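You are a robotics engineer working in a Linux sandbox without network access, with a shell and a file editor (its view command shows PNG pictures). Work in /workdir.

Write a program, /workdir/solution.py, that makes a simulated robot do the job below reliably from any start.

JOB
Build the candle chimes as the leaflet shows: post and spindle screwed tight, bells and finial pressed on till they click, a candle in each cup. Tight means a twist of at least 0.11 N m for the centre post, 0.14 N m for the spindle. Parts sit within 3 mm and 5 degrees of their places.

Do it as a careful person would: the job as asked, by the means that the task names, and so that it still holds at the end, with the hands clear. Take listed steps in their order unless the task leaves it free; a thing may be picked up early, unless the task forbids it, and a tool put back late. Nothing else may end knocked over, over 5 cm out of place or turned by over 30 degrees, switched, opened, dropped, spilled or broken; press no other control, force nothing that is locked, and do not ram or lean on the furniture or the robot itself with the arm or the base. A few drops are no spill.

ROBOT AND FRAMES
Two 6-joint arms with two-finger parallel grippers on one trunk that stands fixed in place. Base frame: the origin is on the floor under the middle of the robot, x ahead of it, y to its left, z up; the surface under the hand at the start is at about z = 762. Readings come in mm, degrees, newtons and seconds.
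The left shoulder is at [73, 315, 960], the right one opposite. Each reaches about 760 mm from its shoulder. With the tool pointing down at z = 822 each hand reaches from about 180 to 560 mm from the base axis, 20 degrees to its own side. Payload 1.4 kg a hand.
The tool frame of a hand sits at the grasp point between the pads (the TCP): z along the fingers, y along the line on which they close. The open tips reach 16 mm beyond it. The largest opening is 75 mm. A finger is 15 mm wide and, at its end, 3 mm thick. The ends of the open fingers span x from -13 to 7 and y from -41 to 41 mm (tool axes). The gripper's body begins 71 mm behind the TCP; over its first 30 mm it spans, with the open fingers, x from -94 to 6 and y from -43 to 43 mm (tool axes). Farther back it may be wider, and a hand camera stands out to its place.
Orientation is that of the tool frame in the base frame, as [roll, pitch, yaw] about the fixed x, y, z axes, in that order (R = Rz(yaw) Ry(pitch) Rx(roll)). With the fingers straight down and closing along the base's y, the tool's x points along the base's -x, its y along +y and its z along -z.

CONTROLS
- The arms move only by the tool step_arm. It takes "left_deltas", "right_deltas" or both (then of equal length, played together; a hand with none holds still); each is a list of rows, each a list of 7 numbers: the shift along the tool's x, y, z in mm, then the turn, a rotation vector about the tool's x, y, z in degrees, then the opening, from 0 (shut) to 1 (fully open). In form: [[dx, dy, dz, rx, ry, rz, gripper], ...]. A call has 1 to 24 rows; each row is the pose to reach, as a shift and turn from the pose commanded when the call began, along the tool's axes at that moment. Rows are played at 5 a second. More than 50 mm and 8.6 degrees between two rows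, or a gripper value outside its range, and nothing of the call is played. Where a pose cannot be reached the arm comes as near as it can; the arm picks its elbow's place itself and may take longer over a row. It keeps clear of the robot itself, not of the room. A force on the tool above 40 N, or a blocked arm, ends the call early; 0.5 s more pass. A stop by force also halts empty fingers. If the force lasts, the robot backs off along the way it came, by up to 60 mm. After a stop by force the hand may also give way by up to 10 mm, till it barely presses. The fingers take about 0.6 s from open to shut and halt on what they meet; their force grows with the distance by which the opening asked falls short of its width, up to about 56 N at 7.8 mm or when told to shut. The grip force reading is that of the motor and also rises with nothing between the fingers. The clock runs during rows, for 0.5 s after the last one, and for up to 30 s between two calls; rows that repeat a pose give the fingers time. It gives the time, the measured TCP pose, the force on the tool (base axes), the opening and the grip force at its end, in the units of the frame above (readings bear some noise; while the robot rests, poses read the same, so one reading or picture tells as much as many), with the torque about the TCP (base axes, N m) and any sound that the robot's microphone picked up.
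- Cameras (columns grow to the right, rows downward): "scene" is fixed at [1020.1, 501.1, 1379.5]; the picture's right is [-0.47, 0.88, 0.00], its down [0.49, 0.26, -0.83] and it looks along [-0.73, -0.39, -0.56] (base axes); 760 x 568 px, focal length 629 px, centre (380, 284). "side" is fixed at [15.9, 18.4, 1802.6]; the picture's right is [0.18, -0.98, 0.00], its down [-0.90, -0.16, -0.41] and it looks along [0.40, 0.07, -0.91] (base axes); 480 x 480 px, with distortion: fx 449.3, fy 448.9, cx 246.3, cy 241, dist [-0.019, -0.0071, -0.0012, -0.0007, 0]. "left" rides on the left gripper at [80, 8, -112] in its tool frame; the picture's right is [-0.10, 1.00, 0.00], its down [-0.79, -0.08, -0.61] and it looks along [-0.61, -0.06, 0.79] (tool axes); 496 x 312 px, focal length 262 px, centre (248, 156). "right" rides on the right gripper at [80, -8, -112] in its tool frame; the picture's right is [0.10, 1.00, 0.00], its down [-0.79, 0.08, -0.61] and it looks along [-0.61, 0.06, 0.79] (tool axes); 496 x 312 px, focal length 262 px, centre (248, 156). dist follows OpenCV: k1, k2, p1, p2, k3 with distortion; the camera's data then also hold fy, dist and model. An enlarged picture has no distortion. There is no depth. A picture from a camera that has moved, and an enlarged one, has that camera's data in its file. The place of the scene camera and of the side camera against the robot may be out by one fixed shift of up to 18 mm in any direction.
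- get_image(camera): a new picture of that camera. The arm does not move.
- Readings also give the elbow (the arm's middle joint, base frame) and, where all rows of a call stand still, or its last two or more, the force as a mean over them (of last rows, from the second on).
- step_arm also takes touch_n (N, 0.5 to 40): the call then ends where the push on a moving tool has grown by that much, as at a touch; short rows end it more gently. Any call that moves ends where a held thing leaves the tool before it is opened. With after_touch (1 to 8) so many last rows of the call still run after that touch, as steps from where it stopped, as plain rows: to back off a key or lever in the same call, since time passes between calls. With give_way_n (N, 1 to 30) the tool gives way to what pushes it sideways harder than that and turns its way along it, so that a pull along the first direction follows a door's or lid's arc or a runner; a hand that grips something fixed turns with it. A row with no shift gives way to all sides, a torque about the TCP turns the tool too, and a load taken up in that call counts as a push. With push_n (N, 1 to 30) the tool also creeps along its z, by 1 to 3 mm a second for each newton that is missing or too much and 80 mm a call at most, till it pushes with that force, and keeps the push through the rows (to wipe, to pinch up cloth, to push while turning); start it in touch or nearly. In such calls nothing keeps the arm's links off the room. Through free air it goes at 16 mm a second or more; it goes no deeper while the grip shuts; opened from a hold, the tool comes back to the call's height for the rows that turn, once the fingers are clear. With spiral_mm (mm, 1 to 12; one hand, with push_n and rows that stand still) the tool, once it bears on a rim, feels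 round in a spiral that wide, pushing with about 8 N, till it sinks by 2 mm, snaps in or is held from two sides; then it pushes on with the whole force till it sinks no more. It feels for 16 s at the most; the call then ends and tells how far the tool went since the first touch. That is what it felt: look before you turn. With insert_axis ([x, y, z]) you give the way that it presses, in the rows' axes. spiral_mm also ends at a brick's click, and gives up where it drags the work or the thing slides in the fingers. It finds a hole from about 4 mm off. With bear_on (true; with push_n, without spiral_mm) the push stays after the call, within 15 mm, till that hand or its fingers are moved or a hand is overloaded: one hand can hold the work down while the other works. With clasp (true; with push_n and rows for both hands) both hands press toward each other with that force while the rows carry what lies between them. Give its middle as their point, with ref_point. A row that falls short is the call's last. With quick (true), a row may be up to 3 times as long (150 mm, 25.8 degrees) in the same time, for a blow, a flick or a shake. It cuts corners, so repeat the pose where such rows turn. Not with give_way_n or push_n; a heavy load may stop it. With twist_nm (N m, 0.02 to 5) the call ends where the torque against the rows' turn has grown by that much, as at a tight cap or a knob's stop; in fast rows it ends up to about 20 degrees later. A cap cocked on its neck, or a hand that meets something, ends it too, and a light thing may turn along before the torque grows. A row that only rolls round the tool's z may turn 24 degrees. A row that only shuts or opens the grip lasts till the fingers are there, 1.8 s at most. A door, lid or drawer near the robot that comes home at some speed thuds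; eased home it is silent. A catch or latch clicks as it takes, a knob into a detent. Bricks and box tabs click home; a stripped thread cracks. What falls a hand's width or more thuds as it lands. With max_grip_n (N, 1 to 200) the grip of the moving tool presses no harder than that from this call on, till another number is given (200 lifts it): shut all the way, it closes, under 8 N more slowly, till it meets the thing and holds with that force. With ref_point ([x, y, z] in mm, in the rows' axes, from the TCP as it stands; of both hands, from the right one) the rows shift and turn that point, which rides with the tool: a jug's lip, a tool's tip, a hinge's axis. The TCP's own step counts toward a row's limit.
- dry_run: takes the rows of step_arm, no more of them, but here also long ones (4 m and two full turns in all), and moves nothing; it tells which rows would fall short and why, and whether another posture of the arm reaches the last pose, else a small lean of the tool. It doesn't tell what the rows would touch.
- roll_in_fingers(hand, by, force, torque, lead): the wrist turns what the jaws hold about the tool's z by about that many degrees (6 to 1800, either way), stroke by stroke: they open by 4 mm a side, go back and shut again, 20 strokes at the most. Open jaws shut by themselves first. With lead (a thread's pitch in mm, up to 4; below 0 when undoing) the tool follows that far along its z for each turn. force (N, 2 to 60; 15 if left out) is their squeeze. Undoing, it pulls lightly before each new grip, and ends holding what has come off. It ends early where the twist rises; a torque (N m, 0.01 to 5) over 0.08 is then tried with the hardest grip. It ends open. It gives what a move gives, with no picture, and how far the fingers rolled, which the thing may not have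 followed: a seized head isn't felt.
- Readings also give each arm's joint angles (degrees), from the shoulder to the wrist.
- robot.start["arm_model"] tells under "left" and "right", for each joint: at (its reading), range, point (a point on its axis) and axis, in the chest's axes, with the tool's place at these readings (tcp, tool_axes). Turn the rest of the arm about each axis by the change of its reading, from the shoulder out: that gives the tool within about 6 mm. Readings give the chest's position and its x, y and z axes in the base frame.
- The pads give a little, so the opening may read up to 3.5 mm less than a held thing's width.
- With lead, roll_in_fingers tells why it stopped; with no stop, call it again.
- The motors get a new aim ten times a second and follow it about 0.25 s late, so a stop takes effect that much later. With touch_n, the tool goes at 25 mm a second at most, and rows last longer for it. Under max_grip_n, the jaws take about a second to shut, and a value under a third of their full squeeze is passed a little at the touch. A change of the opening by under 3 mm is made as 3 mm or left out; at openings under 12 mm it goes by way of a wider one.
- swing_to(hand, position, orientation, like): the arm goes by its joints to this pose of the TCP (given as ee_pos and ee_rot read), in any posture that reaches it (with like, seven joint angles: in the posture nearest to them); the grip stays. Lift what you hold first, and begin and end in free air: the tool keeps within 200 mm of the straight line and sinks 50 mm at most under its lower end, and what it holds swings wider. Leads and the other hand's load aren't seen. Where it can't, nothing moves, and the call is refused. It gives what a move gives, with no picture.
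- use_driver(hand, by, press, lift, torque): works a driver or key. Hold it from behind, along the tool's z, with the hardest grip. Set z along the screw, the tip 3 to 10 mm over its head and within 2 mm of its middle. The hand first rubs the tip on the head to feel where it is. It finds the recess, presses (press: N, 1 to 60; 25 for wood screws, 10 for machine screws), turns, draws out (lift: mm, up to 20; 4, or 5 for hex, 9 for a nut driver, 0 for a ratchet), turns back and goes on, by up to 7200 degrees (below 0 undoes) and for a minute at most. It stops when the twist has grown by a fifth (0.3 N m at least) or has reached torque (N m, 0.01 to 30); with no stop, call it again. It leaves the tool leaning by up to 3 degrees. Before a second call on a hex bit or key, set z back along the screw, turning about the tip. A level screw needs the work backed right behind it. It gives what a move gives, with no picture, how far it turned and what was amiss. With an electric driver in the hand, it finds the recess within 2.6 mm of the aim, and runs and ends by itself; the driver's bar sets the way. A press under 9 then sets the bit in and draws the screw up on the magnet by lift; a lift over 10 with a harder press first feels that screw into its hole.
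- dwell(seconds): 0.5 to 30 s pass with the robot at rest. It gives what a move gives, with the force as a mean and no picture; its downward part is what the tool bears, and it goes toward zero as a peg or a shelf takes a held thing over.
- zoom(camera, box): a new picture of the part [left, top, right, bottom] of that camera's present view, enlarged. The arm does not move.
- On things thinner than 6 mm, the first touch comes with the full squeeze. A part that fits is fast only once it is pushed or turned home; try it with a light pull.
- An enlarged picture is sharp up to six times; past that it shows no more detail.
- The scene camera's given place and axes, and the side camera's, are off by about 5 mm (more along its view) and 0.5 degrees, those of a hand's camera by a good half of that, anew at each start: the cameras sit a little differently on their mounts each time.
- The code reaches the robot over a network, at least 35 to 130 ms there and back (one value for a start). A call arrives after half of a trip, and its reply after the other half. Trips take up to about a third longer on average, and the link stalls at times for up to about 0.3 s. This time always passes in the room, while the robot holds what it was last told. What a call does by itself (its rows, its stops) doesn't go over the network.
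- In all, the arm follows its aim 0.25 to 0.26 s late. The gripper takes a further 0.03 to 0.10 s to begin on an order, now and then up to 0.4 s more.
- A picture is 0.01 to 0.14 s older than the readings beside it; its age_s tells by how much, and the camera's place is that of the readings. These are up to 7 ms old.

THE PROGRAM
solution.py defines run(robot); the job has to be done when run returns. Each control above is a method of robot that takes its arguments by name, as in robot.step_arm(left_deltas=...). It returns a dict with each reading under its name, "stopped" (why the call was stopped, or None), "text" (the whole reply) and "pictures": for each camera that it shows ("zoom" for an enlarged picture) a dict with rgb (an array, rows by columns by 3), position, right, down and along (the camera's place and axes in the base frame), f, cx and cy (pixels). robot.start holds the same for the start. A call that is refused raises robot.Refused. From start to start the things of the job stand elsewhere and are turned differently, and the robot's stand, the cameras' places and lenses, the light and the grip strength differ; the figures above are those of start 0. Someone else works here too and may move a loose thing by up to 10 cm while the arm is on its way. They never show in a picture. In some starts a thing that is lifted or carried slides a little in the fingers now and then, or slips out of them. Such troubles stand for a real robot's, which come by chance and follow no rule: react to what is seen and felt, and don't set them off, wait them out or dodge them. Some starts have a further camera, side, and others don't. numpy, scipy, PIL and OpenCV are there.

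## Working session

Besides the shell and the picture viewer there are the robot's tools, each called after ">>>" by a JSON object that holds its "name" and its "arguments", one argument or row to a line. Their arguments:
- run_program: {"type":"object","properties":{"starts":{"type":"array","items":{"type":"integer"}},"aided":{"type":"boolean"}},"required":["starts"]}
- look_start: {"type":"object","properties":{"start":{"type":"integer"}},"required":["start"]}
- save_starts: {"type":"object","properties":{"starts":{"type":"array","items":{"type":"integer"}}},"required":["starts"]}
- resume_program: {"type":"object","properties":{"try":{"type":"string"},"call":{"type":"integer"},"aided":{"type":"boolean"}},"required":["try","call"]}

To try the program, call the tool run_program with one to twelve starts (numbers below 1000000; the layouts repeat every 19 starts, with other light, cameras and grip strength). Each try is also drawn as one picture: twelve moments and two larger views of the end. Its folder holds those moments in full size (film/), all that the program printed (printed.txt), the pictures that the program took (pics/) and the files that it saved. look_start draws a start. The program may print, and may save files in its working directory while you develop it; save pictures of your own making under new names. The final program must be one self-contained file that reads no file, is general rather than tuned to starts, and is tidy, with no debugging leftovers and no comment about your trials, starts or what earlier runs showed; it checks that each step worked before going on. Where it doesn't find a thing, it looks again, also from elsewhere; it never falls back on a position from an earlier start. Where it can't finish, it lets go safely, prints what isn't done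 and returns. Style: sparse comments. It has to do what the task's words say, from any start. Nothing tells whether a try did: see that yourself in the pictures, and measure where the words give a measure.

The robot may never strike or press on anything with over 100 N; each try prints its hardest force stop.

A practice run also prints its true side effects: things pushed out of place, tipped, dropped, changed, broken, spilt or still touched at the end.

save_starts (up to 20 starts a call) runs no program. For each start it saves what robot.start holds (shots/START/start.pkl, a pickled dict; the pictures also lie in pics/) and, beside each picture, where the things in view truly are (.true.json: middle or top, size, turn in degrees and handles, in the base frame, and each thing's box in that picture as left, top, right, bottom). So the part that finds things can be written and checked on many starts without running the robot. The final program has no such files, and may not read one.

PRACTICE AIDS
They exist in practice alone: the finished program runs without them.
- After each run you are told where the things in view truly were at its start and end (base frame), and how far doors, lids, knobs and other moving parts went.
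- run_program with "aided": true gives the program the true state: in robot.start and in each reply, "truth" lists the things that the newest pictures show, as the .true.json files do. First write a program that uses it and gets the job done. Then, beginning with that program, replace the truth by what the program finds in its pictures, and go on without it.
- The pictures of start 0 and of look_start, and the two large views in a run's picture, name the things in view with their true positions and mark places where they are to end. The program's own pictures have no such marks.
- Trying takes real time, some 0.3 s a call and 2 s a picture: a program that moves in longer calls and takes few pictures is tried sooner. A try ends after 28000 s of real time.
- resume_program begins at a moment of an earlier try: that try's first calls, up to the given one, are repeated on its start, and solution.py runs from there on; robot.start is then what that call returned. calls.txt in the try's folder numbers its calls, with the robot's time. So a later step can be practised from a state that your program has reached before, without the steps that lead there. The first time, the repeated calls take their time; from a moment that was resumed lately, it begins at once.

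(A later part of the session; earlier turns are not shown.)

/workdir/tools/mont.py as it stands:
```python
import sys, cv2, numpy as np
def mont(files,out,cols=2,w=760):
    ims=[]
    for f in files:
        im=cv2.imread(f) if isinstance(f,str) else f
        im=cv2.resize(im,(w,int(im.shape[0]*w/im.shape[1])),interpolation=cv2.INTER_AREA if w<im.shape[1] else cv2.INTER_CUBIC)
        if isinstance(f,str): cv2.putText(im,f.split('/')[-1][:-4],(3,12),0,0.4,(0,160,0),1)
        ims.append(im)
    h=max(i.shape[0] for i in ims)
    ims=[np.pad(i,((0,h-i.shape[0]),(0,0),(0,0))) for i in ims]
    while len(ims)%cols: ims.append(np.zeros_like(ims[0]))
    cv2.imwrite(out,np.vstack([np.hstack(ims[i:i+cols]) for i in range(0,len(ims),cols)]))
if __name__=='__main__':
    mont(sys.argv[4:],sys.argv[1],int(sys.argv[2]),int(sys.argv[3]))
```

```bash
cd /workdir && cat src/handle.py
```

```text
FINGER_EDGE = np.array([[5.9, 0, 16], [-6.7, 0, 16], [7, 0, -13.4]])

Grip = collections.namedtuple("Grip", "width lowest force leans step")
GRIPS = dict(post=Grip(20.5, 69.0, 25, (0, 15, 30, 45), 45), candle=Grip(12.4, 58.0, 12, (0, 15, 30, 45, 60), 20),
             arm=Grip(18.0, 2.5, 25, (0, -12, 15, 30, 42), 15), bell=Grip(14.0, 16.8, 50, (10, 0, 20, 28, 45), 20),
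             wheel=Grip(16.0, 61.0, 25, (0, 15, 30, 45, 55), 20), spindle=Grip(21.0, 1.0, 30, (0, -12, 30, 45, 60), 45),
             finial=Grip(18.0, 1.5, 50, (12, 20, 25, 30, 36, 45), 20), peg=Grip(8.6, 5.5, 30, (), 0))
Option = collections.namedtuple("Option", "score arm grip stops")
LYING_LEANS = (55, 68, 78, 90, 105, -35, -45)
SLANTS = (0, 18, -18, 36, -36, 54, -54, 70, -70, 86, -86)


class Lost(Trouble):
    def __init__(self, part):
        super().__init__(f"the {part.name} isn't where it was")
        self.part = part


def lying(part):
    return tilt(part.world()) > 60


def handles(part):
    """The kind of grip for the part, and the frames about whose z it is gripped; a fallen arm is taken by a peg."""
    if part.name == "arm" and lying(part):
        return "peg", [pose([side * PEG_RADIUS, 0, 0]) for side in (1, -1)]
    return part.name, [np.eye(4)]


def grip_of(part):
    return GRIPS[handles(part)[0]]


def grip_on(name, yaw, pitch, beyond=np.inf):
    """The tool's pose in the frame of a part; its fingers reach no farther than beyond past the part's axis."""
    R = tool_rot(yaw, pitch)
    edge = (FINGER_EDGE - PAD) @ R.T
    back = max(0.0, edge[:, 0].max() - beyond)
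    over_bar = 3.0 if name == "arm" and yaw % 180 else 0.0
    return pose(UP * (GRIPS[name].lowest + over_bar - edge[:, 2].min()) - R @ PAD - [back, 0, 0], R)


def grips_for(part):
    """Grips in the part's frame, each with how awkward it is."""
    (kind, frames), grip, T = handles(part), grip_of(part), part.world()
    if not lying(part):
        return [(grip_on(kind, yaw, pitch), abs(pitch - grip.leans[0]))
                for pitch in grip.leans for yaw in range(0, 360, grip.step)]
    down, grips = pose(R=yaw_rot(heading(-T[2, :3]))), []
    for F, pitch in itertools.product(frames, LYING_LEANS):
        beyond = apply(T @ F, UP * (grip.lowest + 7))[2] - TABLE - 2
        grips.append((F @ down @ grip_on(kind, 0 if pitch > 0 else 180, pitch, beyond), abs(abs(pitch) - 80)))
    return grips


def rough_grips(part):
    """Grips that are only good for moving a part; one that lies may be taken at a slant, the finger passing beside its axis."""
    if not lying(part):
        return grips_for(part)
    grip, T, grips = grip_of(part), part.world(), []
    middles = [apply(T @ F, UP * (grip.lowest + 7)) for F in handles(part)[1]]
    tips = np.vstack([FINGER_EDGE + [0, side * (grip.width / 2 + 14), 0] for side in (1, -1)])
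    for middle, end, slant, pitch, roll in itertools.product(middles, (0, 180), SLANTS, (-30, -15, 0, 15, 30, 42), (-10, 0, 10)):
        yaw = heading(T[:3, 2]) + end + slant
        R = yaw_rot(yaw) @ rot([np.radians(roll), 0, 0]) @ tool_rot(0, pitch)
        aside = level(yaw) * (1 if end else -1) * max(0.0, 10 - 12 * np.tan(np.radians(90 - abs(slant))))
        tool = pose(middle + aside - R @ PAD, R)
        tool = shifted(tool, UP * max(0.0, TABLE + 2 - apply(tool, tips)[:, 2].min()))
        grips.append((inv(T) @ tool, abs(pitch) + 2.5 * abs(slant) + 5 * abs(roll)))
    return grips


def headroom(part, G):
    """How far a grip must be raised for the fingertips to be well over the part."""
    top = apply(part.world(), part.shape.cloud)[:, 2].max()
    return max(45.0, top + 15 - apply(part.world() @ G, FINGER_EDGE)[:, 2].min())


def offset(part, holder, local):
    return inv(holder.world() @ local) @ part.world()


def slant_of(arm, part):
    """By how much a lying part must turn on the table to be square to the fingers."""
    return wrap(heading(arm.tool()[:3, 1]) + 90 - heading(part.world()[:3, 2]), 180) if lying(part) else 0.0


def width_in_fingers(part, T):
    """How wide the part is between the pads, at this pose in the hand."""
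    points = apply(T, part.shape.cloud)
    between = points[np.all(np.abs(points - [PAD[0], 0, 0]) < [9, 25, 13.5], axis=1)]
    return np.ptp(between[:, 1]) if len(between) else 0.0


def best_first(rows):
    return sorted((row for row in rows if row[0] is not None), key=lambda row: -row[0])


class Handler(Finder):
    """Takes parts up and sets them down."""

    def __init__(self, robot):
        super().__init__(robot)
        self.rest, self.haunts, self.doubted = None, collections.defaultdict(list), set()

    def rate(self, arm, T, rise, opening, cloud):
        """How good a pose of the tool is, with the way up from it; None if it is not possible."""
        q, above = arm.solve(T, 5), arm.solve(shifted(T, UP * rise), 4)
        if q is None or above is None or any(max(np.divide(gap(T, bad), (20, 10))) < 1 for bad in arm.refused):
            return None
        room = min(arm.clearance(p, opening, cloud, floor=-6) for p in (q, above))
        slack = min(map(arm.linkage.slack, (q, above)))
        if room < 0.5:
            return None
        twist = 0.03 * abs(np.degrees(q[5])) + 0.1 * abs(np.degrees(q[4]) - 90)
        return 12 * np.log(min(room, 15)) + 6 * np.log(min(slack, 25)) - twist

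    def picks(self, arm, part, grips):
        """Scores and grips by which this hand can take the part, best first; of an upright round one, one for each lean."""
        cloud, best = self.cloud(arm, alone=True), {}
        for k, (G, awkward) in enumerate(grips):
            score = self.rate(arm, part.world() @ G, headroom(part, G), grip_of(part).width + 22, cloud)
            key = k if part.name == "arm" or lying(part) else round(tilt(G))
            if score is not None and score - 0.15 * awkward > best.get(key, [-np.inf])[0]:
                best[key] = (score - 0.15 * awkward, G)
        return best_first(best.values())

    def best_seat(self, arm, part, G, seats, rise):
        """The score and the seat that suit this grip best, or None."""
        cloud = self.cloud(arm, [part], alone=True)
        rated = best_first((self.rate(arm, seat @ G, rise, grip_of(part).width + 10, cloud), seat) for seat in seats)
        return rated[0] if rated else None

    def takes(self, arm, T, rise):
        """Whether the robot would take this pose and the one above it; a refusal is kept in mind."""
        self.park(self.other(arm))
        if all(self.allowed(arm, arm.solve(shifted(T, UP * height))) for height in (0, rise)):
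            return True
        arm.refused.append(T)
        return False

    def choose(self, options, *arguments):
        """The best of the options that the robot would take."""
        for arm in self.arms:
            arm.refused.clear()
        for _ in range(6):
            rows = best_first(options(*arguments))[:5]
            best = next((row for row in rows if all(self.takes(row.arm, *stop) for stop in row.stops)), None)
            if best or not rows:
                return best
        return None

    def grip_options(self, part, seats, rise):
        options = []
        for arm in self.arms:
            for here, G in self.picks(arm, part, grips_for(part))[:16]:
                there = self.best_seat(arm, part, G, seats, rise)
                if there:
                    options.append(Option(here + there[0], arm, G, [(part.world() @ G, headroom(part, G)), (there[1] @ G, rise)]))
        return options

    def onward(self, part, seats, rise):
        """The scores, hands and grips by which the part is best brought to a seat, wherever it may lie."""
        ways = []
        for arm, (G, awkward) in itertools.product(self.arms, grips_for(part)[::1 if lying(part) else 3]):
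            there = self.best_seat(arm, part, G, seats, rise)
            if there:
                ways.append((there[0] - 0.15 * awkward, arm, G))
        return [way for arm in self.arms for way in best_first(way for way in ways if way[1] is arm)[:2]]

    def places(self, part, rest, onward):
        """Scores and poses, rest shifted and turned, in which the part has free table around it and can be taken onward."""
        others = cKDTree(np.vstack([apply(thing.world(), thing.shape.cloud)[:, :2] for thing in self.things if thing is not part]))
        clouds = {arm: self.cloud(arm, [part], alone=True) for arm in self.arms}
        middle = apply(rest, (part.shape.corners.min(0) + part.shape.corners.max(0)) / 2)
        free, places = [], []
        for x, y, yaw in itertools.product(range(240, 520, 35), np.arange(*self.span, 35), range(0, 360, 30)):
            shift = [x, y, middle[2]] - middle
            place = shifted(turned_about(rest, middle, UP * np.radians(yaw)), shift)
            room = others.query(apply(place, part.shape.cloud[::3])[:, :2], distance_upper_bound=50)[0].min()
            free.append((0.2 * min(room - 50, 0) - 0.02 * np.linalg.norm(shift) if room > 19 else None, place))
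        free = best_first(free)
        for ease, place in free[:48] + [free[48 + k] for k in self.random.permutation(len(free[48:]))[:140]]:
            again = [(self.rate(arm, place @ G, 45, grip_of(part).width + 22, clouds[arm]), there) for there, arm, G in onward]
            places.append((max((ease + here + there for here, there in again if here is not None), default=None if onward else ease), place))
        return best_first(places)

    def best_place(self, arm, part, G, places):
        """The first of the places at which this hand can well let go of the part, with its score; or None."""
        cloud, best = self.cloud(arm, [part], alone=True), None
        for score, place in places:
            if best and best[0] > score:
                break
            down = self.rate(arm, place @ G, 45, grip_of(part).width + 18, cloud)
            if down is not None and (best is None or score + min(0.0, down - 36) > best[0]):
                best = (score + min(0.0, down - 36), place)
        return best

    def moving_options(self, part, places):
        options = []
        for arm in self.arms:
            for here, G in self.picks(arm, part, rough_grips(part))[:5]:
                there = self.best_place(arm, part, G, places)
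                if there:
                    options.append(Option(there[0] + 0.7 * (here - 44), arm, G, [(part.world() @ G, headroom(part, G)), (there[1] @ G, 45)]))
        return options

    def check(self, arm, part):
        """Make sure that the part is where it is thought to be, from just over it."""
        support = self.watch(arm, [part], self.things)[0]
        if support is None:
            return self.review(part)
        if part.parent is None and (support < 0.6 or lying(part)):
            before = self.belief.save()
            self.forget(part)
            if self.detect(self.chart(arm.name), part, max(0.58, support + 0.08), True):
                raise Trouble(f"the {part.name} lies otherwise")
            self.belief.restore(before)
            self.things += self.family(part)
        if support < 0.5:
            raise Lost(part)
        return self.review(part)

    def review(self, but=None):
        """See that nothing else that stands loose has been moved."""
        view = self.shoot(self.fixed[0])
        for thing in self.things:
            loose = thing.parent is None or (thing.name == "candle" and thing.parent is self.base)
            if not loose or thing in (self.leaflet, but, *self.doubted) or self.seen_share(self.fixed[0], thing) < 0.8:
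                continue
            if not self.match(view, thing, 0.4) and not any(self.look(camera, [thing])[0] for camera in self.fixed):
                self.doubted.add(thing)
                raise Lost(thing)

    def approach(self, arm, part, G):
        """Bring the open hand down around the part, looking on the way."""
        self.park(self.other(arm))
        self.jaws(arm, grip_of(part).width + 24)
        self.travel(arm, self.over(arm, part.world() @ G, headroom(part, G)))
        self.check(arm, part)
        for height in (16, 2):
            if self.line(arm, shifted(part.world() @ G, UP * height), step=8, touch_n=18):
                raise Trouble(f"the hand met something over the {part.name}")
            if self.look(arm.name, [part], self.things if height > 2 else ())[0] == 0 and not self.second_look([part])[0]:
                raise Lost(part)
        self.settle(arm, part.world() @ G, 1.0, 3)

    def firm(self, arm, part):
        """Whether the fingers hold the part squarely and where they should."""
        return -4.5 < arm.opening - grip_of(part).width < 3 and abs(slant_of(arm, part)) < 12

    def close(self, arm, part, force):
        self.jaws(arm, 0, rest=3, max_grip_n=force)
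        if arm.opening < 2.5:
            self.haunts[part] = []
            raise Lost(part)
        if not -4.5 < arm.opening - grip_of(part).width < 3 + 0.3 * abs(slant_of(arm, part)):
            raise Trouble(f"the fingers missed the {part.name}")

    def grasp(self, arm, part, G):
        self.approach(arm, part, G)
        self.close(arm, part, grip_of(part).force)
        self.rest = part.world()
        self.haunts[part] = [(part.parent, part.T)] if part.parent else []
        self.belief.hand_over(part, arm.hand)
        arm.held, arm.held_at = part, arm.opening
        pad, slant = arm.tool() @ pose(PAD), slant_of(arm, part)
        if abs(slant) > (45 if arm.opening < grip_of(part).width + 1.5 else 8):
            return self.belief.loosen(part, doubt([2, 3, 1], [3, 3, 10]), pad)
        part.T = inv(arm.tool()) @ turned_about(part.world(), pad[:3, 3], UP * np.radians(slant))
        self.belief.loosen(part, doubt([0.8, 3, 0.8], [3, 1.5, 5]), pad)
        handle = min((part.T @ F for F in handles(part)[1]), key=lambda T: abs(T[1, 3]))
        for z in (0, 20):
            point = apply(handle, apply(inv(handle), PAD) * UP + UP * z)
            M = (at_frame(arm.tool() @ pose(point)) @ self.belief.relative(part, arm.hand))[1:2]
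            self.belief.measure(M, -point[1:2], [0.3])

    def lift(self, arm, part, G):
        self.grasp(arm, part, G)
        self.rise(arm, 44)
        if not self.look(arm.name, [part])[0]:
            self.refit(arm)

    def refit(self, arm):
        """Find the held part anew, as it may have slid along or swung in the fingers. Tells whether it was found."""
        part, chart, before = arm.held, self.chart(arm.name), self.belief.save()
        start, pad, hand = part.world(), arm.tool() @ pose(PAD), inv(arm.tool())
        guesses = []
        for swing in range(-80, 81, 8):
            T = turned_about(start, pad[:3, 3], pad[:3, 1] * np.radians(swing))
            part.T = hand @ T
            shifts = np.array([T[:3, 2] * along + np.cross(T[:3, 2], pad[:3, 1]) * across
                               for along in range(-50, 15, 2) for across in (-6, -3, 0, 3, 6)])
            scores = chart.score(*outline([part], chart.view.eye()), shifts, 1.5)
            ranked = ((scores[k], hand @ shifted(T, shifts[k])) for k in np.argsort(-scores))
            guesses += itertools.islice((guess for guess in ranked if abs(width_in_fingers(part, guess[1]) - arm.opening - 1) < 3), 1)
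        best = (0.55, before)
        for _, T in best_first(guesses)[:4]:
            self.belief.restore(before)
            self.belief.put(part, T, doubt([2.5, 1, 2.5], [1.5, 4, 1.5]), arm.hand)
            support = self.match(chart.live, part) or 0.0
            if support > best[0] and abs(width_in_fingers(part, part.T) - arm.opening) < 6:
                best = (support, self.belief.save())
        self.belief.restore(best[1])
        return best[1] is not before

    def take(self, part, seats, rise):
        """Get the part into a hand that can bring it to one of the seats, laying it anew first if need be."""
        for arm in self.arms:
            if arm.held is part:
                if self.firm(arm, part) and self.best_seat(arm, part, inv(part.T), seats, rise - 10):
                    return arm
                self.put_aside(arm)
        direct = self.choose(self.grip_options, part, seats, rise)
        if (direct is None or direct.score < 68) and part.parent is None:
            if self.move(part, self.onward(part, seats, rise), direct.score + 8 if direct else -np.inf):
                direct = self.choose(self.grip_options, part, seats, rise)
        if direct is None:
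            raise Trouble(f"no way to take the {part.name}")
        self.lift(direct.arm, part, direct.grip)
        return direct.arm

    def move(self, part, onward, least=-np.inf):
        """Lay the part where it can be taken in one of the onward ways, if that scores at least so much."""
        places = self.places(part, part.world(), onward)
        best = self.choose(self.moving_options, part, places)
        if best is None or best.score < least:
            return False
        self.lift(best.arm, part, best.grip)
        self.put_aside(best.arm, places)
        return True

    def put_aside(self, arm, places=None):
        """Set the held part down on the table as it lay before."""
        part = arm.held
        rest = shifted(self.rest, UP * (TABLE - apply(self.rest, part.shape.corners)[:, 2].min()))
        best = self.best_place(arm, part, inv(part.T), places or self.places(part, rest, []))
        if best is None:
            raise Trouble(f"no place to set the {part.name} down")
        place = best[1]
        self.travel(arm, shifted(place @ inv(part.T), UP * 45))
        self.look(arm.name, [part])
        self.line(arm, shifted(self.aim(arm, place), UP * 8), step=8, touch_n=18)
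        self.sink(arm, Node(np.eye(4)), place)
        self.release(arm, None, doubt([3, 3, 3], [4, 4, 6]))
        if not lying(part):
            self.belief.tie(part, None, place, [np.inf, np.inf, 0.3, 0.3, 0.3, np.inf])
        self.check(arm, part)

    def aim(self, arm, seat):
        """The tool's pose that puts the held part on the seat; one that is round keeps its heading."""
        T = arm.held.world()
        R = seat[:3, :3] if arm.held.name == "arm" else rot(np.cross(T[:3, 2], seat[:3, 2])) @ T[:3, :3]
        return pose(seat[:3, 3], R) @ inv(arm.held.T)

    def sink(self, arm, holder, local):
        """Go down in short steps till the part is seated or something holds it up."""
        def height():
            return arm.held.world()[2, 3] - (holder.world() @ local)[2, 3]

        goal = height()
        while goal > -3.5 and height() - goal < 5.5:
            goal = max(goal - 3.0, -3.5)
            self.line(arm, shifted(self.aim(arm, holder.world() @ local), UP * goal), step=1.6, rest=0)

    def release(self, arm, holder, cov):
        part, G = arm.held, inv(arm.held.T)
        self.belief.hand_over(part, holder)
        arm.held = None
        self.command(arm, [arm.q + arm.lead / 2])
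        self.jaws(arm, grip_of(part).width + 16, rest=3)
        self.belief.loosen(part, cov, pose(part.middle()))
        if self.rise(arm, headroom(part, G)):
            self.back_off(arm)
```

```bash
cd /workdir && cat src/job.py
```

```text
Fit = collections.namedtuple("Fit", "holder landing home depth over play")
FITS = dict(post=Fit("base", 26.0, 22.0, 7.2, 7.2, 0.2), candle=Fit("base", 10.0, 10.0, 17.5, 17.5, 1.2),
            arm=Fit("post", 115.2, 115.2, 21.8, 21.8, 0.4), spindle=Fit("post", 133.0, 127.0, 4.0, 4.0, 0.2),
            bell=Fit("arm", 8.0, 7.0, 9.0, 18.4, 0.5), wheel=Fit("spindle", 8.0, 8.0, 22.0, 72.0, 1.0),
            finial=Fit("wheel", 79.2, 78.2, 9.8, 9.8, 0.5))
TORQUES = dict(post=0.5, spindle=0.37)
Step = collections.namedtuple("Step", "text action part spot", defaults=[(0, 0)])


class Job(Handler):
    """Builds the chimes."""

    def __init__(self, robot):
        super().__init__(robot)
        self.done, self.cups = set(), {}

    def holder(self, part):
        return self.named(FITS[part.name].holder)[0]

    def hover(self, arm, holder, local, height):
        """Line the held part up at this height over its seat, which is at local in the holder's frame."""
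        part = arm.held
        for _ in range(7):
            self.belief.loosen(part, doubt([0.2, 0, 0.2], [0, 0.3, 0]), arm.tool() @ pose(PAD))
            supports = self.watch(arm, [part, holder], self.things)
            if supports[1] == 0 and not any(self.watch(arm, [self.base])):
                raise Lost(self.base)
            if not supports[0]:
                self.refit(arm)
            seen = offset(part, holder, local)
            for _ in range(5):
                now = offset(part, holder, local)
                if np.hypot(*now[:2, 3]) < 0.7 and tilt(now) < 1.0 and -1.2 < now[2, 3] - height < 2.5:
                    break
                above = height + 0.25 * max(0.0, now[2, 3] - height - 4)
                self.line(arm, shifted(self.aim(arm, holder.world() @ local), UP * above), step=5, rest=0)
            if np.hypot(*seen[:2, 3]) < 1.6 and tilt(seen) < 1.6 and seen[2, 3] < height + 5:
                break

    def enter(self, arm, holder, local):
        """Lower the held part onto its seat; where it stands on the rim, try again a little aside."""
        part, depth = arm.held, FITS[arm.held.name].depth
        for attempt in range(9):
            aside = shifted(local, level(137.5 * attempt) * 0.55 * np.sqrt(max(0, attempt - 1)))
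            self.hover(arm, holder, aside, depth + 3.5)
            self.sink(arm, holder, aside)
            self.watch(arm, [part, holder])
            left = offset(part, holder, local)[2, 3]
            if left < min(depth / 2, 3.0):
                return
            self.line(arm, shifted(arm.tool(), UP * (depth + 4 - left)), step=3, rest=0)
        raise Trouble(f"the {part.name} would not go on")

    def bring(self, part, spot, yaws=range(0, 360, 20)):
        """Fetch the part and lower it onto its holder at this spot. Gives the hand that holds it there."""
        fit, holder = FITS[part.name], self.holder(part)

        def seats():
            return spun(holder.world() @ pose([*spot, fit.landing]), yaws)

        arm = self.take(part, seats(), fit.over + 16)
        best = self.best_seat(arm, part, inv(part.T), seats(), fit.over + 6)
        if best is None:
            raise Trouble(f"the {part.name} lies badly in the hand")
        local = inv(holder.world()) @ best[1]
        self.haunts[part].append((holder, local))
        self.travel(arm, shifted(best[1] @ inv(part.T), UP * (fit.over + 16)))
        self.enter(arm, holder, local)
        return arm

    def leave(self, arm, spot, height):
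        """Let go of the part on its holder, and see that it stays there."""
        part, holder = arm.held, self.holder(arm.held)
        self.release(arm, holder, doubt([1, 1, 1.5], [2, 2, 3]))
        self.verify(arm, part, spot, height)

    def verify(self, arm, part, spot, height):
        holder, play, local = self.holder(part), FITS[part.name].play, pose([*spot, height])
        for again in (False, True):
            if again:
                self.back_off(arm)
                self.visit(arm, part.middle(), 0, 25)
                self.belief.loosen(part, doubt(2, 2), pose(part.middle()))
            seen, off = self.watch(arm, [part, holder], self.things)[0], offset(part, holder, local)
            if seen and np.hypot(*off[:2, 3]) < 3.5 and abs(off[2, 3]) < 2.5 and tilt(off) < 5:
                return self.belief.tie(part, holder, local, [play, play, 0.5, 2 * play, 2 * play, np.inf])
        raise Trouble(f"the {part.name} doesn't sit right") if seen else Lost(part)

    def place(self, part, spot):
        self.leave(self.bring(part, spot), spot, FITS[part.name].home)

    def regrip(self, part, grips):
        """Take hold of a part on its holder, as steeply as can be. Gives the hand, or None if there is no room."""
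        def options():
            T = part.world()
            return [Option(score + 3 * min(26, arm.most_push(arm.solve(T @ G), T[:3, 3])), arm, G, [(T @ G, headroom(part, G))])
                    for arm in self.arms for score, G in self.picks(arm, part, grips)]

        best = self.choose(options)
        if best:
            self.grasp(best.arm, part, best.grip)
        return best and best.arm

    def lean(self, part):
        """Measure by how much a part that sits loosely on its holder leans."""
        pivot = apply(part.world(), UP * FITS["wheel"].over * (part.name == "wheel"))
        self.belief.loosen(part, doubt([0.3, 0.3, 0], [2, 2, 0]), pose(pivot))
        for camera in self.fixed:
            if self.seen_share(camera, part) > 0.6:
                self.look(camera, self.family(part))
        return tilt(part.world())

    def straighten(self, part, spot, most, grips):
        """While a part leans by more than this, set it upright on its seat."""
        holder, home = self.holder(part), FITS[part.name].home
        for _ in range(3):
            arm = self.lean(part) > most and self.regrip(part, grips)
            if not arm:
                return
            with contextlib.suppress(Trouble):
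                self.hover(arm, holder, pose([*spot, home]), 1.5)
                self.sink(arm, holder, pose([*spot, home]))
            self.leave(arm, spot, home)

    def draw_out(self):
        """What lies too near the stand for a proper grip is drawn out before the candles are in the way."""
        for part in [thing for thing in self.things if thing.parent is None and lying(thing) and thing.middle()[0] < 230]:
            grips = grips_for(part)
            if not any(self.picks(arm, part, grips) for arm in self.arms):
                self.move(part, [(0.0, arm, G) for arm in self.arms for G, _ in grips[:3:2]])

    def place_candle(self, part, cup):
        if not any(arm.held for arm in self.arms):
            self.draw_out()
        if not self.sits(part, cup):
            self.place(part, cup)
        self.cups[part] = cup
        self.straighten(part, cup, 2.0, grips_for(part))

    def place_wheel(self, part, spot):
        """Once the wheel is on, it bars the way to the candles."""
        for candle, cup in [] if any(arm.held for arm in self.arms) else self.cups.items():
            self.straighten(candle, cup, 2.6, grips_for(candle))
        self.place(part, spot)

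    def place_arm(self, part, spot):
        """The arm lies midway between the candles."""
        holder, home = self.holder(part), FITS[part.name].home
        yaws = heading((inv(holder.world()) @ self.base.world())[:3, 0]) + np.arange(0, 360, 90)
        arm = (self.sits(part, spot) and self.regrip(part, grips_for(part))) or self.bring(part, spot, yaws)
        self.sink(arm, holder, min(spun(pose([*spot, home]), yaws), key=lambda seat: gap(holder.world() @ seat, part.world())[1]))
        self.leave(arm, spot, home)
        if abs(wrap(heading((inv(self.base.world()) @ part.world())[:3, 0]), 90)) > 3:
            raise Trouble("the arm lies askew")

    def bear(self, arm, part, newtons, home):
        """Push straight down on the part; the joints stay near home, their angles before the push."""
        goal = 0.3 * home + 0.7 * arm.q + newtons * arm.bend(arm.q, part.world()[:3, 3])
        return self.command(arm, list(np.linspace(arm.aimed, goal, 4)[1:]) + [goal])

    def swing(self, arm, part, angle, newtons=0.0, **options):
        """Turn the tool about the part's axis by this angle, pushing down; gives why it stopped short."""
        start, axis = arm.tool(), part.world()[:3, 3]
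        steps = np.linspace(0, angle, int(abs(angle) / 7.8) + 2)[1:]
        path = [arm.solve(turned_about(start, axis, UP * np.radians(a)), -4) for a in steps]
        path = list(itertools.takewhile(lambda q: q is not None, path))
        return self.play(arm, path, rest=0, push=newtons and (newtons, axis), **options) if path else "out of reach"

    def start_thread(self, part):
        arm = self.bring(part, (0, 0))
        cloud, turn = self.cloud(arm), 0
        while turn < 48:
            q = arm.solve(turned_about(arm.tool(), part.world()[:3, 3], -UP * np.radians(turn + 8)), 4)
            if q is None or arm.clearance(q, arm.opening + 16, cloud) < 5 or not self.allowed(arm, q):
                break
            turn += 8
        self.swing(arm, part, -turn, twist_nm=0.2)
        self.leave(arm, (0, 0), FITS[part.name].landing)

    def arc(self, arm, part, pitch):
        """The widest range of headings through which the open hand can turn about an upright part."""
        cloud, width = self.cloud(arm, alone=True), GRIPS[part.name].width
        runs = [[]]
        for yaw in self.azimuth(arm, part.middle()) + np.arange(-104, 105, 8):
            q = arm.solve(pose(part.world()[:3, 3]) @ grip_on(part.name, yaw, pitch), 7)
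            if q is not None and arm.clearance(q, width + 18, cloud) > 3.5:
                runs[-1].append(yaw)
            else:
                runs.append([])
        return max(runs, key=len)

    def tighten(self, arm, part, room):
        """Push down, so that the base can't turn along, and turn on by degrees. Tells whether the twist was reached."""
        self.jaws(arm, 0, rest=2, max_grip_n=200)
        start, home, axis, torque = arm.tool(), arm.q, part.world()[:3, 3], TORQUES[part.name]
        newtons, angle = min(12.0, 0.85 * arm.most_push(home, axis)), 0.0
        for share in (0.35, 0.7, 1):
            self.bear(arm, part, newtons * share, home)
        while angle < room and arm.torque[2] < torque:
            angle += 1.0 if arm.torque[2] > 0.18 else 2.5
            q = arm.solve(turned_about(start, axis, -UP * np.radians(angle)), -4)
            if q is None or self.command(arm, [q + newtons * arm.bend(q, axis)] * 2):
                break
        tight = arm.torque[2] >= torque
        self.bear(arm, part, newtons / 2, arm.q)
        return tight

    def screw(self, part):
        """Turn the part down stroke by stroke till it is tight."""
        grip, holder = GRIPS[part.name], self.holder(part)

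        def at(yaw):
            return pose(part.world()[:3, 3]) @ grip_on(part.name, yaw, pitch)

        def facing():
            return arc[0] + wrap(heading(arm.tool()[:3, 1]) - 90 - arc[0] - 90) + 90

        arcs = [(arm, pitch, self.arc(arm, part, pitch)) for arm in self.arms for pitch in grip.leans]
        arm, pitch, arc = max(arcs, key=lambda option: min(len(option[2]), 23) - abs(option[1]) / 10)
        self.park(self.other(arm))
        for end in (0, -1):
            while len(arc) > 4 and not self.allowed(arm, arm.solve(shifted(at(arc[end]), -UP * 12), -30)):
                arc.pop(end)
        if len(arc) < 5:
            raise Trouble(f"no room to turn the {part.name}")
        arc = arc[(len(arc) - 23) // 2:][:23] if len(arc) > 23 else arc
        self.approach(arm, part, inv(part.world()) @ at(arc[len(arc) // 2]))
        for _ in range(int(3000 / (arc[-1] - arc[0] - 10)) + 3):
            self.swing(arm, part, arc[-1] - facing())
            if not any(self.look(arm.name, [part, holder], self.things)) and not any(self.second_look([part, holder])):
                raise Lost(part)
            self.settle(arm, at(facing()), 1.0, 3)
            self.close(arm, part, 25)
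            self.bear(arm, part, 4, arm.q)
            stop = self.swing(arm, part, arc[0] + 8 - facing(), 4, twist_nm=0.18)
            tight = stop and self.tighten(arm, part, min(28, facing() - arc[0]))
            self.bear(arm, part, 0, arm.q)
            self.jaws(arm, grip.width + 20, rest=2)
            self.belief.loosen(part, doubt([0, 0, 0.5], [0, 0, 20]))
            self.belief.loosen(self.base, doubt([2, 2, 0], [0, 0, 7]) if stop else doubt([1, 1, 0], [0, 0, 1.5]))
            if tight:
                self.rise(arm, headroom(part, inv(part.world()) @ arm.tool()))
                self.watch(arm, [self.base], self.things)
                return self.verify(arm, part, (0, 0), FITS[part.name].home)
        raise Trouble(f"the {part.name} doesn't get tight")

    def press(self, part, spot):
        """Press the part till it clicks, with a steep grip; the wrist is too soft for any other."""
        arm = next((arm for arm in self.arms if arm.held is part), None)
        if arm and arm.most_push(arm.q, part.world()[:3, 3]) < 20:
            self.leave(arm, spot, FITS[part.name].landing)
            arm = None
        arm = arm or self.regrip(part, grips_for(part))
        if arm is None:
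            raise Trouble(f"no way to press the {part.name}")
        home, most, newtons = arm.q, min(31.0, arm.most_push(arm.q, part.world()[:3, 3])), 0.0
        with contextlib.suppress(Slipped):
            while newtons < most and not self.clicked():
                newtons = min(most, newtons + (4 if newtons < 12 else 2.5))
                if self.bear(arm, part, newtons, home):
                    newtons = 0.0
                    break
            for share in (0.6, 0.3, 0):
                self.bear(arm, part, newtons * share, home)
        self.leave(arm, spot, FITS[part.name].home)
        if not self.clicked():
            raise Trouble(f"the {part.name} didn't click")

    def clicked(self):
        return any("snap" in sound or "click" in sound for sound in self.sounds)

    def press_on(self, part, spot):
        if not self.sits(part, spot):
            self.sounds.clear()
            self.bring(part, spot)
        self.press(part, spot)

    def crown(self, part, spot):
        """The press may leave the wheel askew on its point; it is righted by the finial."""
        self.press_on(part, spot)
        self.straighten(part.parent, spot, 2.2, [(part.T @ G, awkward) for G, awkward in grips_for(part)])

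    def screw_on(self, part, spot):
        if not self.sits(part, spot):
            self.start_thread(part)
        self.screw(part)

    def sits(self, part, spot):
        """Whether the part is on its holder, if not yet home."""
        if part.parent is not self.holder(part):
            return False
        off = offset(part, part.parent, pose([*spot, FITS[part.name].landing]))
        return np.hypot(*off[:2, 3]) < 3.5 and off[2, 3] < 2.5 and tilt(off) < 8

    def recover(self, trouble):
        """Back away upward, and find again what has slipped or been moved."""
        lost = [trouble.part] if isinstance(trouble, Lost) else []
        for arm in self.arms:
            with contextlib.suppress(Trouble):
                self.command(arm, [arm.q] * 3)
            arm.held_at = arm.opening
            if arm.held and arm.opening < 2.5:
                self.belief.hand_over(arm.held, None)
                lost.append(arm.held)
                arm.held = None
            if arm.held is None and arm.opening < 36:
                self.jaws(arm, 36, rest=2)
            unknown = arm.held and isinstance(trouble, Slipped) and not self.refit(arm)
            self.back_off(arm)
            if unknown:
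                self.put_aside(arm)
        self.floor = TALLEST
        try:
            near = next((part.middle() for part in lost), self.base.middle()) * [1, 1, 0] + UP * TABLE
            for part in lost:
                self.trace(part)
            self.search(near, True)
        finally:
            self.floor = 0.0

    def trace(self, part):
        """Look for a lost part where it was last set or taken; else forget it, or what has been moved with it."""
        root = part.chain()[-1]
        if root is not part and not self.stays(root):
            return self.forget(root)
        for holder, local in self.haunts[part][::-1][:2]:
            self.belief.put(part, local, doubt([1.5, 1.5, 2], [3, 3, 3]), holder)
            if self.stays(part):
                return None
        self.belief.hand_over(part, None)
        self.done.discard(part)
        return self.forget(part)

    def stays(self, part):
        arm = self.arms[int(part.middle()[1] < 0)]
        self.visit(arm, part.middle(), 0, 15)
        return any(support and support > 0.55 for support in self.watch(arm, self.family(part)[:3]))

    def steps(self):
        """The leaflet's steps, in its order. A candle is set toward the outer side of its cup, where it stands truest."""
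        post, arm, spindle, wheel, finial = (self.named(name)[0] for name in ("post", "arm", "spindle", "wheel", "finial"))
        cups = [level(45 + 90 * k)[:2] * (CUP_RADIUS + 1.1) for k in range(4)]
        cups.sort(key=lambda cup: -np.linalg.norm(apply(self.base.world(), [*cup, 0]) - self.rack.middle() + [150, 0, 0]))
        candles = [Step(f"candle {k + 1} in its cup", self.place_candle, candle, cups[k])
                   for k, candle in enumerate(self.named("candle"))]
        bells = [Step(f"bell {k + 1} pressed on", self.press_on, bell, ((1 - 2 * k) * PEG_RADIUS, 0))
                 for k, bell in enumerate(self.named("bell"))]
        return [Step("post screwed tight", self.screw_on, post), *candles, Step("bell arm on the post", self.place_arm, arm),
                Step("spindle screwed tight", self.screw_on, spindle), *bells,
                Step("vane wheel on the spindle", self.place_wheel, wheel), Step("finial pressed on", self.crown, finial)]

    def perform(self, step):
        for arm in self.arms:
            if arm.held not in (None, step.part):
                self.put_aside(arm)
        step.action(step.part, step.spot)
        self.done.add(step.part)
        self.doubted.clear()

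    def inspect(self):
        """A last look, with the hands clear, that nothing has been knocked out of its place."""
        for arm in self.arms:
            self.park(arm)
        self.review()
        for candle in self.named("candle"):
            if self.lean(candle) > 4.5:
                self.done.discard(candle)
                raise Trouble("a candle leans")

    def build(self, steps):
        """Do the first step that isn't done, till none is left."""
        trouble, troubles = None, collections.Counter()
        while True:
            try:
                if trouble:
                    self.recover(trouble)
                    trouble = None
                left = [step for step in steps if step.part not in self.done]
                if not left:
                    return self.inspect()
                self.perform(left[0])
            except Trouble as new:
                trouble = new
                troubles[len(self.done)] += 1
                if isinstance(new, Missing) or troubles[len(self.done)] > 8:
                    raise

    def withdraw(self):
        for arm in self.arms:
            if arm.held:
                with contextlib.suppress(Trouble):
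                    self.put_aside(arm)
            arm.held = None
            with contextlib.suppress(Trouble):
                self.jaws(arm, max(arm.opening, 36), rest=2)
                self.back_off(arm)
                self.park(arm)


def run(robot):
    job, steps = Job(robot), None
    try:
        job.survey()
        steps = job.steps()
        job.build(steps)
    except Trouble as trouble:
        left = ", ".join(step.text for step in steps if step.part not in job.done) if steps else "all of it"
        print(f"Stopped, because {trouble}. Not done: {left or 'the last check'}.")
    job.withdraw()
```

View /workdir/start0/pics/000_scene.png

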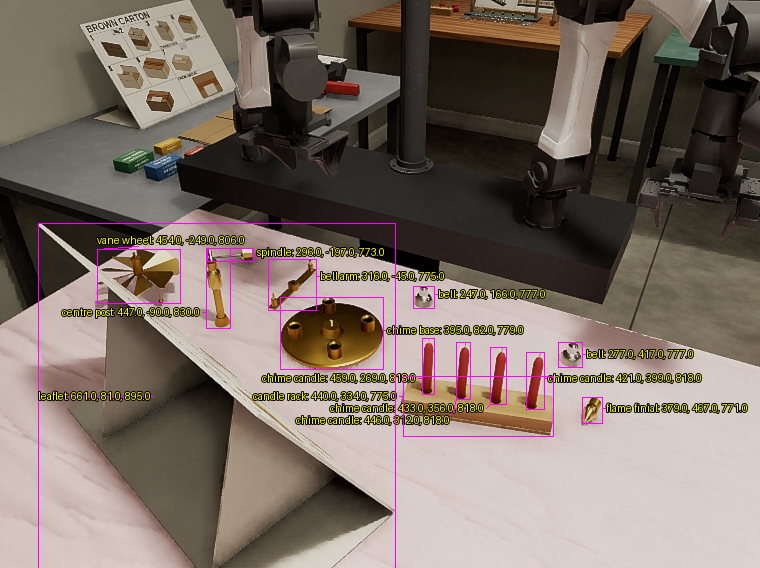

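```bash
cd /workdir && cat tools/tr.sh; cat tools/sub.py; grep -n -E "TROUBLE|DROP|GAVE|STEP|END|CRASH" runs/030_start55/log.txt | cut -c1-220
```

```text
#!/bin/bash
# tr.sh run k before after : log around the k-th TROUBLE
L=runs/$1/log.txt; n=$(grep -n "^TROUBLE" $L | sed -n "$2p" | cut -d: -f1); sed -n "$((n-$3)),$((n+$4))p" $L | grep -v "^BELIEF" | cut -c1-${5:-170}
def sub(path, old, new, n=1):
    s=open(path).read(); assert s.count(old)==n,(path,old[:60],s.count(old)); open(path,'w').write(s.replace(old,new))
def cut(path, a, b, new):
    s=open(path).read(); i=s.index(a); j=s.index(b,i) if b else len(s); open(path,'w').write(s[:i]+new+s[j:])
78:STEP 0 post screwed tight 
103:DROP post from [532.5 -67.8 866.3] 
107:TROUBLE Slipped('the post has slipped') t111 #69 command:887 <play:911 <travel:1012 <bring:1911 <start_thread:2014 <screw_on:2129 <perform:2200 <build:2225 
127:STEP 0 post screwed tight 
308:STEP 1 candle 1 in its cup 
371:STEP 2 candle 2 in its cup 
544:STEP 3 candle 3 in its cup 
604:STEP 4 candle 4 in its cup 
665:STEP 5 bell arm on the post 
687:DROP arm from [316.8 -86.1 814.3] 
691:TROUBLE Slipped('the arm has slipped') t662 #563 command:887 <play:911 <travel:1012 <bring:1911 <place_arm:1994 <perform:2200 <build:2225 
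708:STEP 5 bell arm on the post 
778:STEP 6 spindle screwed tight 
811:DROP spindle from [441.9 -76.  806.7] 
815:TROUBLE Slipped('the spindle has slipped') t754 #653 command:887 <play:911 <travel:1012 <bring:1911 <start_thread:2014 <screw_on:2129 <perform:2200 <build:2225 
834:STEP 6 spindle screwed tight 
1116:STEP 7 bell 1 pressed on 
1139:DROP bell from [329.4 281.9 820.5] 
1143:TROUBLE Slipped('the bell has slipped') t1191 #949 command:887 <play:911 <travel:1012 <bring:1911 <press_on:2119 <perform:2200 <build:2225 
1160:STEP 7 bell 1 pressed on 
1184:TROUBLE Lost("the bell isn't where it was") t1223 #977 close:1724 <grasp:1730 <lift:1747 <l:2388 <move:1797 <take:1784 <bring:1905 <press_on:2119 <perform:2200 <build:2225 
1199:STEP 7 bell 1 pressed on 
1249:TROUBLE Lost("the bell isn't where it was") t1266 #1022 check:1689 <put_aside:1816 <move:1798 <take:1784 <bring:1905 <press_on:2119 <perform:2200 <build:2225 
1494:GAVE UP Missing("it can't find the bell") bell 1 pressed on #1153 
1499:STEP 8 bell 2 pressed on 
1520:DROP bell from [336.4 163.8 820.7] 
1524:TROUBLE Slipped('the bell has slipped') t1465 #1175 command:887 <play:911 <travel:1012 <bring:1911 <press_on:2119 <perform:2200 <build:2225 
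1541:STEP 8 bell 2 pressed on 
1672:STEP 9 vane wheel on the spindle 
1702:DROP wheel from [ 461.1 -226.6  845.2] 
1706:TROUBLE Slipped('the wheel has slipped') t1601 #1311 command:887 <play:911 <travel:1012 <bring:1911 <place:1934 <place_wheel:1988 <perform:2200 <build:2225 
1723:STEP 9 vane wheel on the spindle 
1790:STEP 10 finial pressed on 
1806:TROUBLE Trouble('the finial lies otherwise') t1671 #1385 check:1685 <approach:1708 <grasp:1729 <lift:1747 <l:2388 <move:1797 <take:1784 <bring:1905 <press_on:2119 <crown:2124 <perform:2200 <build:2225 
1810:STEP 10 finial pressed on 
1992:END t1801 cpu250 MB419 
```

```bash
cd /workdir && sed -n 1139,1262p runs/030_start55/log.txt | grep -v "^BELIEF" | cut -c1-200
```

```text
DROP bell from [329.4 281.9 820.5] 
  #947 t1189 L9 330.0mm 18.7d g26 > 325.7 148.3 1138.9 F2,1,-0 M-0.06 op26.4 sq0  {'heard': 'thud'} 
  #948 t1190 L3 0.0mm 0.0d g0 > 326.1 148.6 1139.0 F0,-1,-0 M0.00 op0.0 sq36   
  #949 t1191 hand=left > 326.0 148.6 1139.1 F0,0,0 M0.00 op0.0 sq36   
TROUBLE Slipped('the bell has slipped') t1191 #949 command:887 <play:911 <travel:1012 <bring:1911 <press_on:2119 <perform:2200 <build:2225 
  #950 t1192 L3 0.0mm 0.0d g0 > 326.0 148.6 1139.1 F-0,-1,0 M0.02 op0.0 sq36   
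  #951 t1194 L2 0.0mm 0.0d g36 > 325.9 148.5 1139.1 F-0,0,-1 M0.00 op36.0 sq0   
  #952 t1195 L4 27.3mm 0.4d g36 > 325.9 148.8 1166.1 F-0,-1,-1 M0.01 op36.0 sq0   
  #953 t1197 L4 26.6mm 0.3d g36 > 325.9 149.2 1193.4 F-3,2,-6 M0.03 op36.0 sq0   
  #954 t1198 R3 1.0mm 0.2d g37 > 247.1 -468.7 984.6 F1,1,0 M-0.01 op37.0 sq0   
-- trace bell 
-- stays bell 
  #955 t1200 L8 180.2mm 40.7d g36 > 416.4 71.8 1062.2 F-2,2,-2 M0.02 op36.0 sq0   
   @956 left: bell 34/7.1 bell 38/7.5 
   @957 scene: bell 7/2.6 bell 21/11.4 
 chart scene @958 
   @958 scene: base 89/0.0 whee 85/0.0 post 78/0.0 arm 83/0.0 
 guess bell 0.67 at [406.4 152.7 778.6] cpu1.1 
   @959 scene: bell 74/0.8 bell 43/5.9 bell 38/0.1 
 confirm bell True [410.2 138.8 773.5] 
STEP 7 bell 1 pressed on 
-- take bell 
 OPTION cpu0: None 
-- move bell 
 OPTION cpu3: 58 left [('lean 43 toward -78', array([409.9, 136.6, 783.2])), ('lean 43 toward 72', array([381.4, 263.1, 783.2]))] 
-- grasp left bell 
-- approach left bell 
  #964 t1210 L1 0.0mm 0.0d g38 > 416.6 71.5 1062.4 F-0,0,1 M0.04 op39.0 sq0   
 route left 3 cpu0.3 
  #965 t1213 L11 244.1mm 49.0d g38 > 410.1 136.2 829.1 F0,0,1 M-0.08 op39.0 sq0   
-- check left bell 
   @966 left: bell 82/4.0 base 74/1.9 
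   @967 scene: bell 76/0.0 
 chart left @968 
 guess bell 0.70 at [408.2 153.  778.6] cpu0.6 
   @969 scene: base 89/0.0 rack 83/0.1 whee 85/0.0 fini 73/0.0 
  #970 t1217 L5 28.7mm 0.2d g38 touch_=18 > 408.9 137.5 798.3 F1,1,3 M-0.02 op39.0 sq0   
   @971 left: fing 70/0.0 fing 88/0.0 bell 81/0.6 base 74/0.2 
  #972 t1218 L3 13.9mm 0.1d g38 touch_=18 > 408.4 136.0 784.5 F-1,1,1 M-0.01 op39.0 sq0   
   @973 left: fing 75/0.0 fing 95/0.0 bell 87/0.3 
  #974 t1220 L2 2.0mm 0.1d g38 > 407.7 136.4 782.0 F-2,1,2 M-0.05 op39.0 sq0   
  #975 t1220 L2 0.8mm 0.1d g38 > 407.7 136.4 782.1 F-0,1,2 M-0.05 op39.0 sq0   
  #976 t1222 L2 0.7mm 0.1d g38 > 409.5 135.5 782.3 F-3,1,2 M-0.01 op39.0 sq0   
  #977 t1223 L3 0.0mm 0.0d g0 max_gr=50 > 412.5 135.0 783.4 F-0,-0,1 M-0.01 op0.0 sq40   
TROUBLE Lost("the bell isn't where it was") t1223 #977 close:1724 <grasp:1730 <lift:1747 <l:2388 <move:1797 <take:1784 <bring:1905 <press_on:2119 <perform:2200 <build:2225 
  #978 t1224 L3 2.8mm 0.7d g0 > 412.2 135.1 783.4 F0,-0,-1 M0.01 op0.0 sq40   
  #979 t1225 L2 0.0mm 0.0d g36 > 412.4 135.5 783.3 F0,-0,0 M0.04 op36.0 sq0   
  #980 t1227 L4 30.2mm 0.4d g36 > 411.3 135.8 810.6 F-0,0,0 M-0.01 op36.0 sq0   
  #981 t1228 L4 27.9mm 0.3d g36 > 410.8 135.8 838.0 F0,-0,-2 M-0.01 op36.0 sq0   
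  #982 t1230 L4 27.7mm 0.4d g36 > 408.8 135.9 864.6 F0,0,-2 M0.01 op36.0 sq0   
  #983 t1231 L4 26.9mm 0.4d g36 > 408.1 136.5 891.5 F0,-0,-1 M0.02 op36.0 sq0   
  #984 t1232 R3 0.5mm 0.1d g37 > 246.9 -468.5 984.5 F1,1,0 M0.01 op37.0 sq0   
-- trace bell 
 chart scene @985 
   @985 scene: base 89/0.0 whee 85/0.0 post 79/0.0 arm 81/0.0 
 guess bell 0.68 at [417.3 169.6 778.6] cpu1.1 
   @986 scene: bell 78/0.9 bell 43/5.4 bell 35/2.8 
 confirm bell True [420.3 156.5 773.5] 
STEP 7 bell 1 pressed on 
-- take bell 
 OPTION cpu0: None 
-- move bell 
 OPTION cpu3: 60 left [('lean 42 toward -80', array([420.7, 154.4, 779.8])), ('lean 42 toward 70', array([310.7, 368.3, 779.8]))] 
-- grasp left bell 
-- approach left bell 
  #991 t1240 L1 0.0mm 0.0d g38 > 408.2 136.3 891.6 F0,1,-0 M-0.03 op39.0 sq0   
  #992 t1242 L4 75.4mm 10.4d g38 > 420.8 153.4 826.6 F-3,-1,-0 M0.09 op39.0 sq0   
-- check left bell 
   @993 left: bell 93/1.1 base 64/2.1 
   @994 scene: bell 80/0.0 
 chart left @995 
 guess bell 0.68 at [417.  170.  778.6] cpu0.6 
   @996 scene: base 88/0.0 rack 86/0.1 whee 85/0.0 fini 74/0.0 
  #997 t1245 L5 32.5mm 0.3d g38 touch_=18 > 419.8 153.6 794.5 F0,0,1 M0.03 op39.0 sq0   
   @998 left: fing 83/0.0 fing 91/0.0 bell 83/0.5 base 84/0.4 
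  #999 t1247 L3 14.6mm 0.2d g38 touch_=18 > 417.7 152.9 780.4 F4,0,-1 M0.00 op39.0 sq0   
   @1000 left: fing 76/0.0 fing 92/0.0 bell 85/0.9 
  #1001 t1248 L2 1.4mm 0.2d g38 > 418.0 154.9 777.9 F-2,-0,1 M-0.03 op39.0 sq0   
  #1002 t1249 L2 1.5mm 0.2d g38 > 419.4 154.9 778.3 F-1,-1,1 M0.04 op39.0 sq0   
  #1003 t1250 L2 0.8mm 0.1d g38 > 419.1 154.0 778.4 F-1,0,0 M0.02 op39.0 sq0   
  #1004 t1252 L3 0.0mm 0.0d g0 max_gr=50 > 421.3 151.5 780.8 F0,0,0 M-0.03 op12.6 sq52   
  #1005 t1253 L6 50.2mm 0.7d g0 > 420.4 151.8 824.2 F4,0,-1 M0.00 op12.5 sq52   
   @1006 left: fing 45/0.0 fing 78/0.0 bell 76/2.4 
 in hand 4.6,-1.9,-2.4 tilt 4.2 yaw -1 
-- put_aside left 
  #1007 t1256 L7 186.8mm 4.4d g0 > 241.5 115.6 827.3 F1,0,0 M0.01 op12.5 sq52   
   @1008 left: fing 43/0.0 fing 79/0.0 bell 79/0.4 
  #1009 t1258 L6 40.1mm 1.6d g0 touch_=18 > 239.9 115.3 789.2 F0,-0,0 M-0.01 op12.5 sq51   
  #1010 t1259 L3 3.8mm 0.1d g0 > 241.0 115.8 784.8 F2,-3,-2 M0.02 op12.5 sq52   
  #1011 t1260 L2 2.5mm 0.1d g0 > 240.9 115.1 782.8 F1,-1,1 M-0.02 op12.5 sq52   
  #1012 t1261 L2 2.9mm 0.1d g0 > 240.7 114.8 779.4 F-0,0,1 M0.03 op12.5 sq51   
  #1013 t1262 L1 1.3mm 0.1d g0 > 240.9 114.9 778.9 F1,1,3 M-0.02 op12.5 sq52   
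 sunk 3.1,-0.9,0.9 tilt 0.3 yaw 1 
-- release left 
  #1014 t1263 L1 2.0mm 0.3d g0 > 241.1 114.2 779.4 F-0,0,-1 M0.04 op12.5 sq52   
  #1015 t1264 L3 0.0mm 0.0d g30 > 241.2 114.5 779.3 F-1,-1,0 M0.01 op29.5 sq0  {'heard': 'thud, thud, thud'} 
  #1016 t1266 L6 47.9mm 0.3d g30 > 241.1 115.5 824.9 F-0,1,-0 M0.04 op29.5 sq0   
-- check left bell 
   @1017 left: bell 34/2.8 bell 42/7.3 bell 34/2.8 bell 42/7.3 
   @1018 scene: bell 5/2.2 bell 13/12.2 
 chart left @1019 
 guess bell 0.52 at [ 440.8 -187.2  778.6] cpu0.6 
   @1020 left: bell 31/21.5 bell 35/8.0 bell 31/11.4 
 confirm bell False  
   @1021 left: bell 33/20.4 bell 29/9.4 bell 28/16.9 
 confirm bell False  
   @1022 left: bell 32/1.3 bell 30/4.5 bell 37/5.4 
 confirm bell False  
TROUBLE Lost("the bell isn't where it was") t1266 #1022 check:1689 <put_aside:1816 <move:1798 <take:1784 <bring:1905 <press_on:2119 <perform:2200 <build:2225 
  #1023 t1270 L3 2.9mm 0.6d g30 > 241.0 115.5 825.1 F1,-0,-0 M0.01 op29.5 sq0   
  #1024 t1271 L2 0.0mm 0.0d g36 > 240.9 115.4 825.1 F0,0,-0 M0.03 op35.5 sq0   
  #1025 t1272 L4 30.7mm 0.4d g36 > 240.4 116.2 853.3 F-1,0,-1 M0.02 op35.5 sq0   
  #1026 t1273 R3 0.1mm 0.0d g37 > 246.9 -468.6 984.4 F-0,0,1 M-0.01 op37.0 sq0   
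-- trace bell 
 chart scene @1027 
   @1027 scene: base 89/0.0 whee 85/0.0 post 80/0.0 arm 80/0.0 
 guess bell 0.56 at [ 151.9 -578.3  778.6] cpu0.9 
   @1028 scene: bell 47/0.3 bell 36/3.5 bell 39/2.4 
 confirm bell False  
   @1029 scene: bell 26/5.8 bell 40/8.3 bell 27/3.6 
 confirm bell False  
   @1030 scene: bell 31/3.5 bell 32/2.5 bell 57/0.9 
```

```bash
cd /workdir && ls runs/030_start55 | grep -E "v101[0-9]|c101|c102" ; python3 tools/mont.py /tmp/m.png 2 600 runs/030_start55/v1008_left.jpg runs/030_start55/v1017_left.jpg runs/030_start55/c1019_left.jpg runs/030_start55/c1027_scene.jpg; ls shots | tr '\n' ' '
```

```text
c1019_left.jpg
c1027_scene.jpg
v1017_left.jpg
v1018_scene.jpg
0 1 10 11 12 13 14 15 16 17 18 2 3 4 5 6 7 8 9 
```

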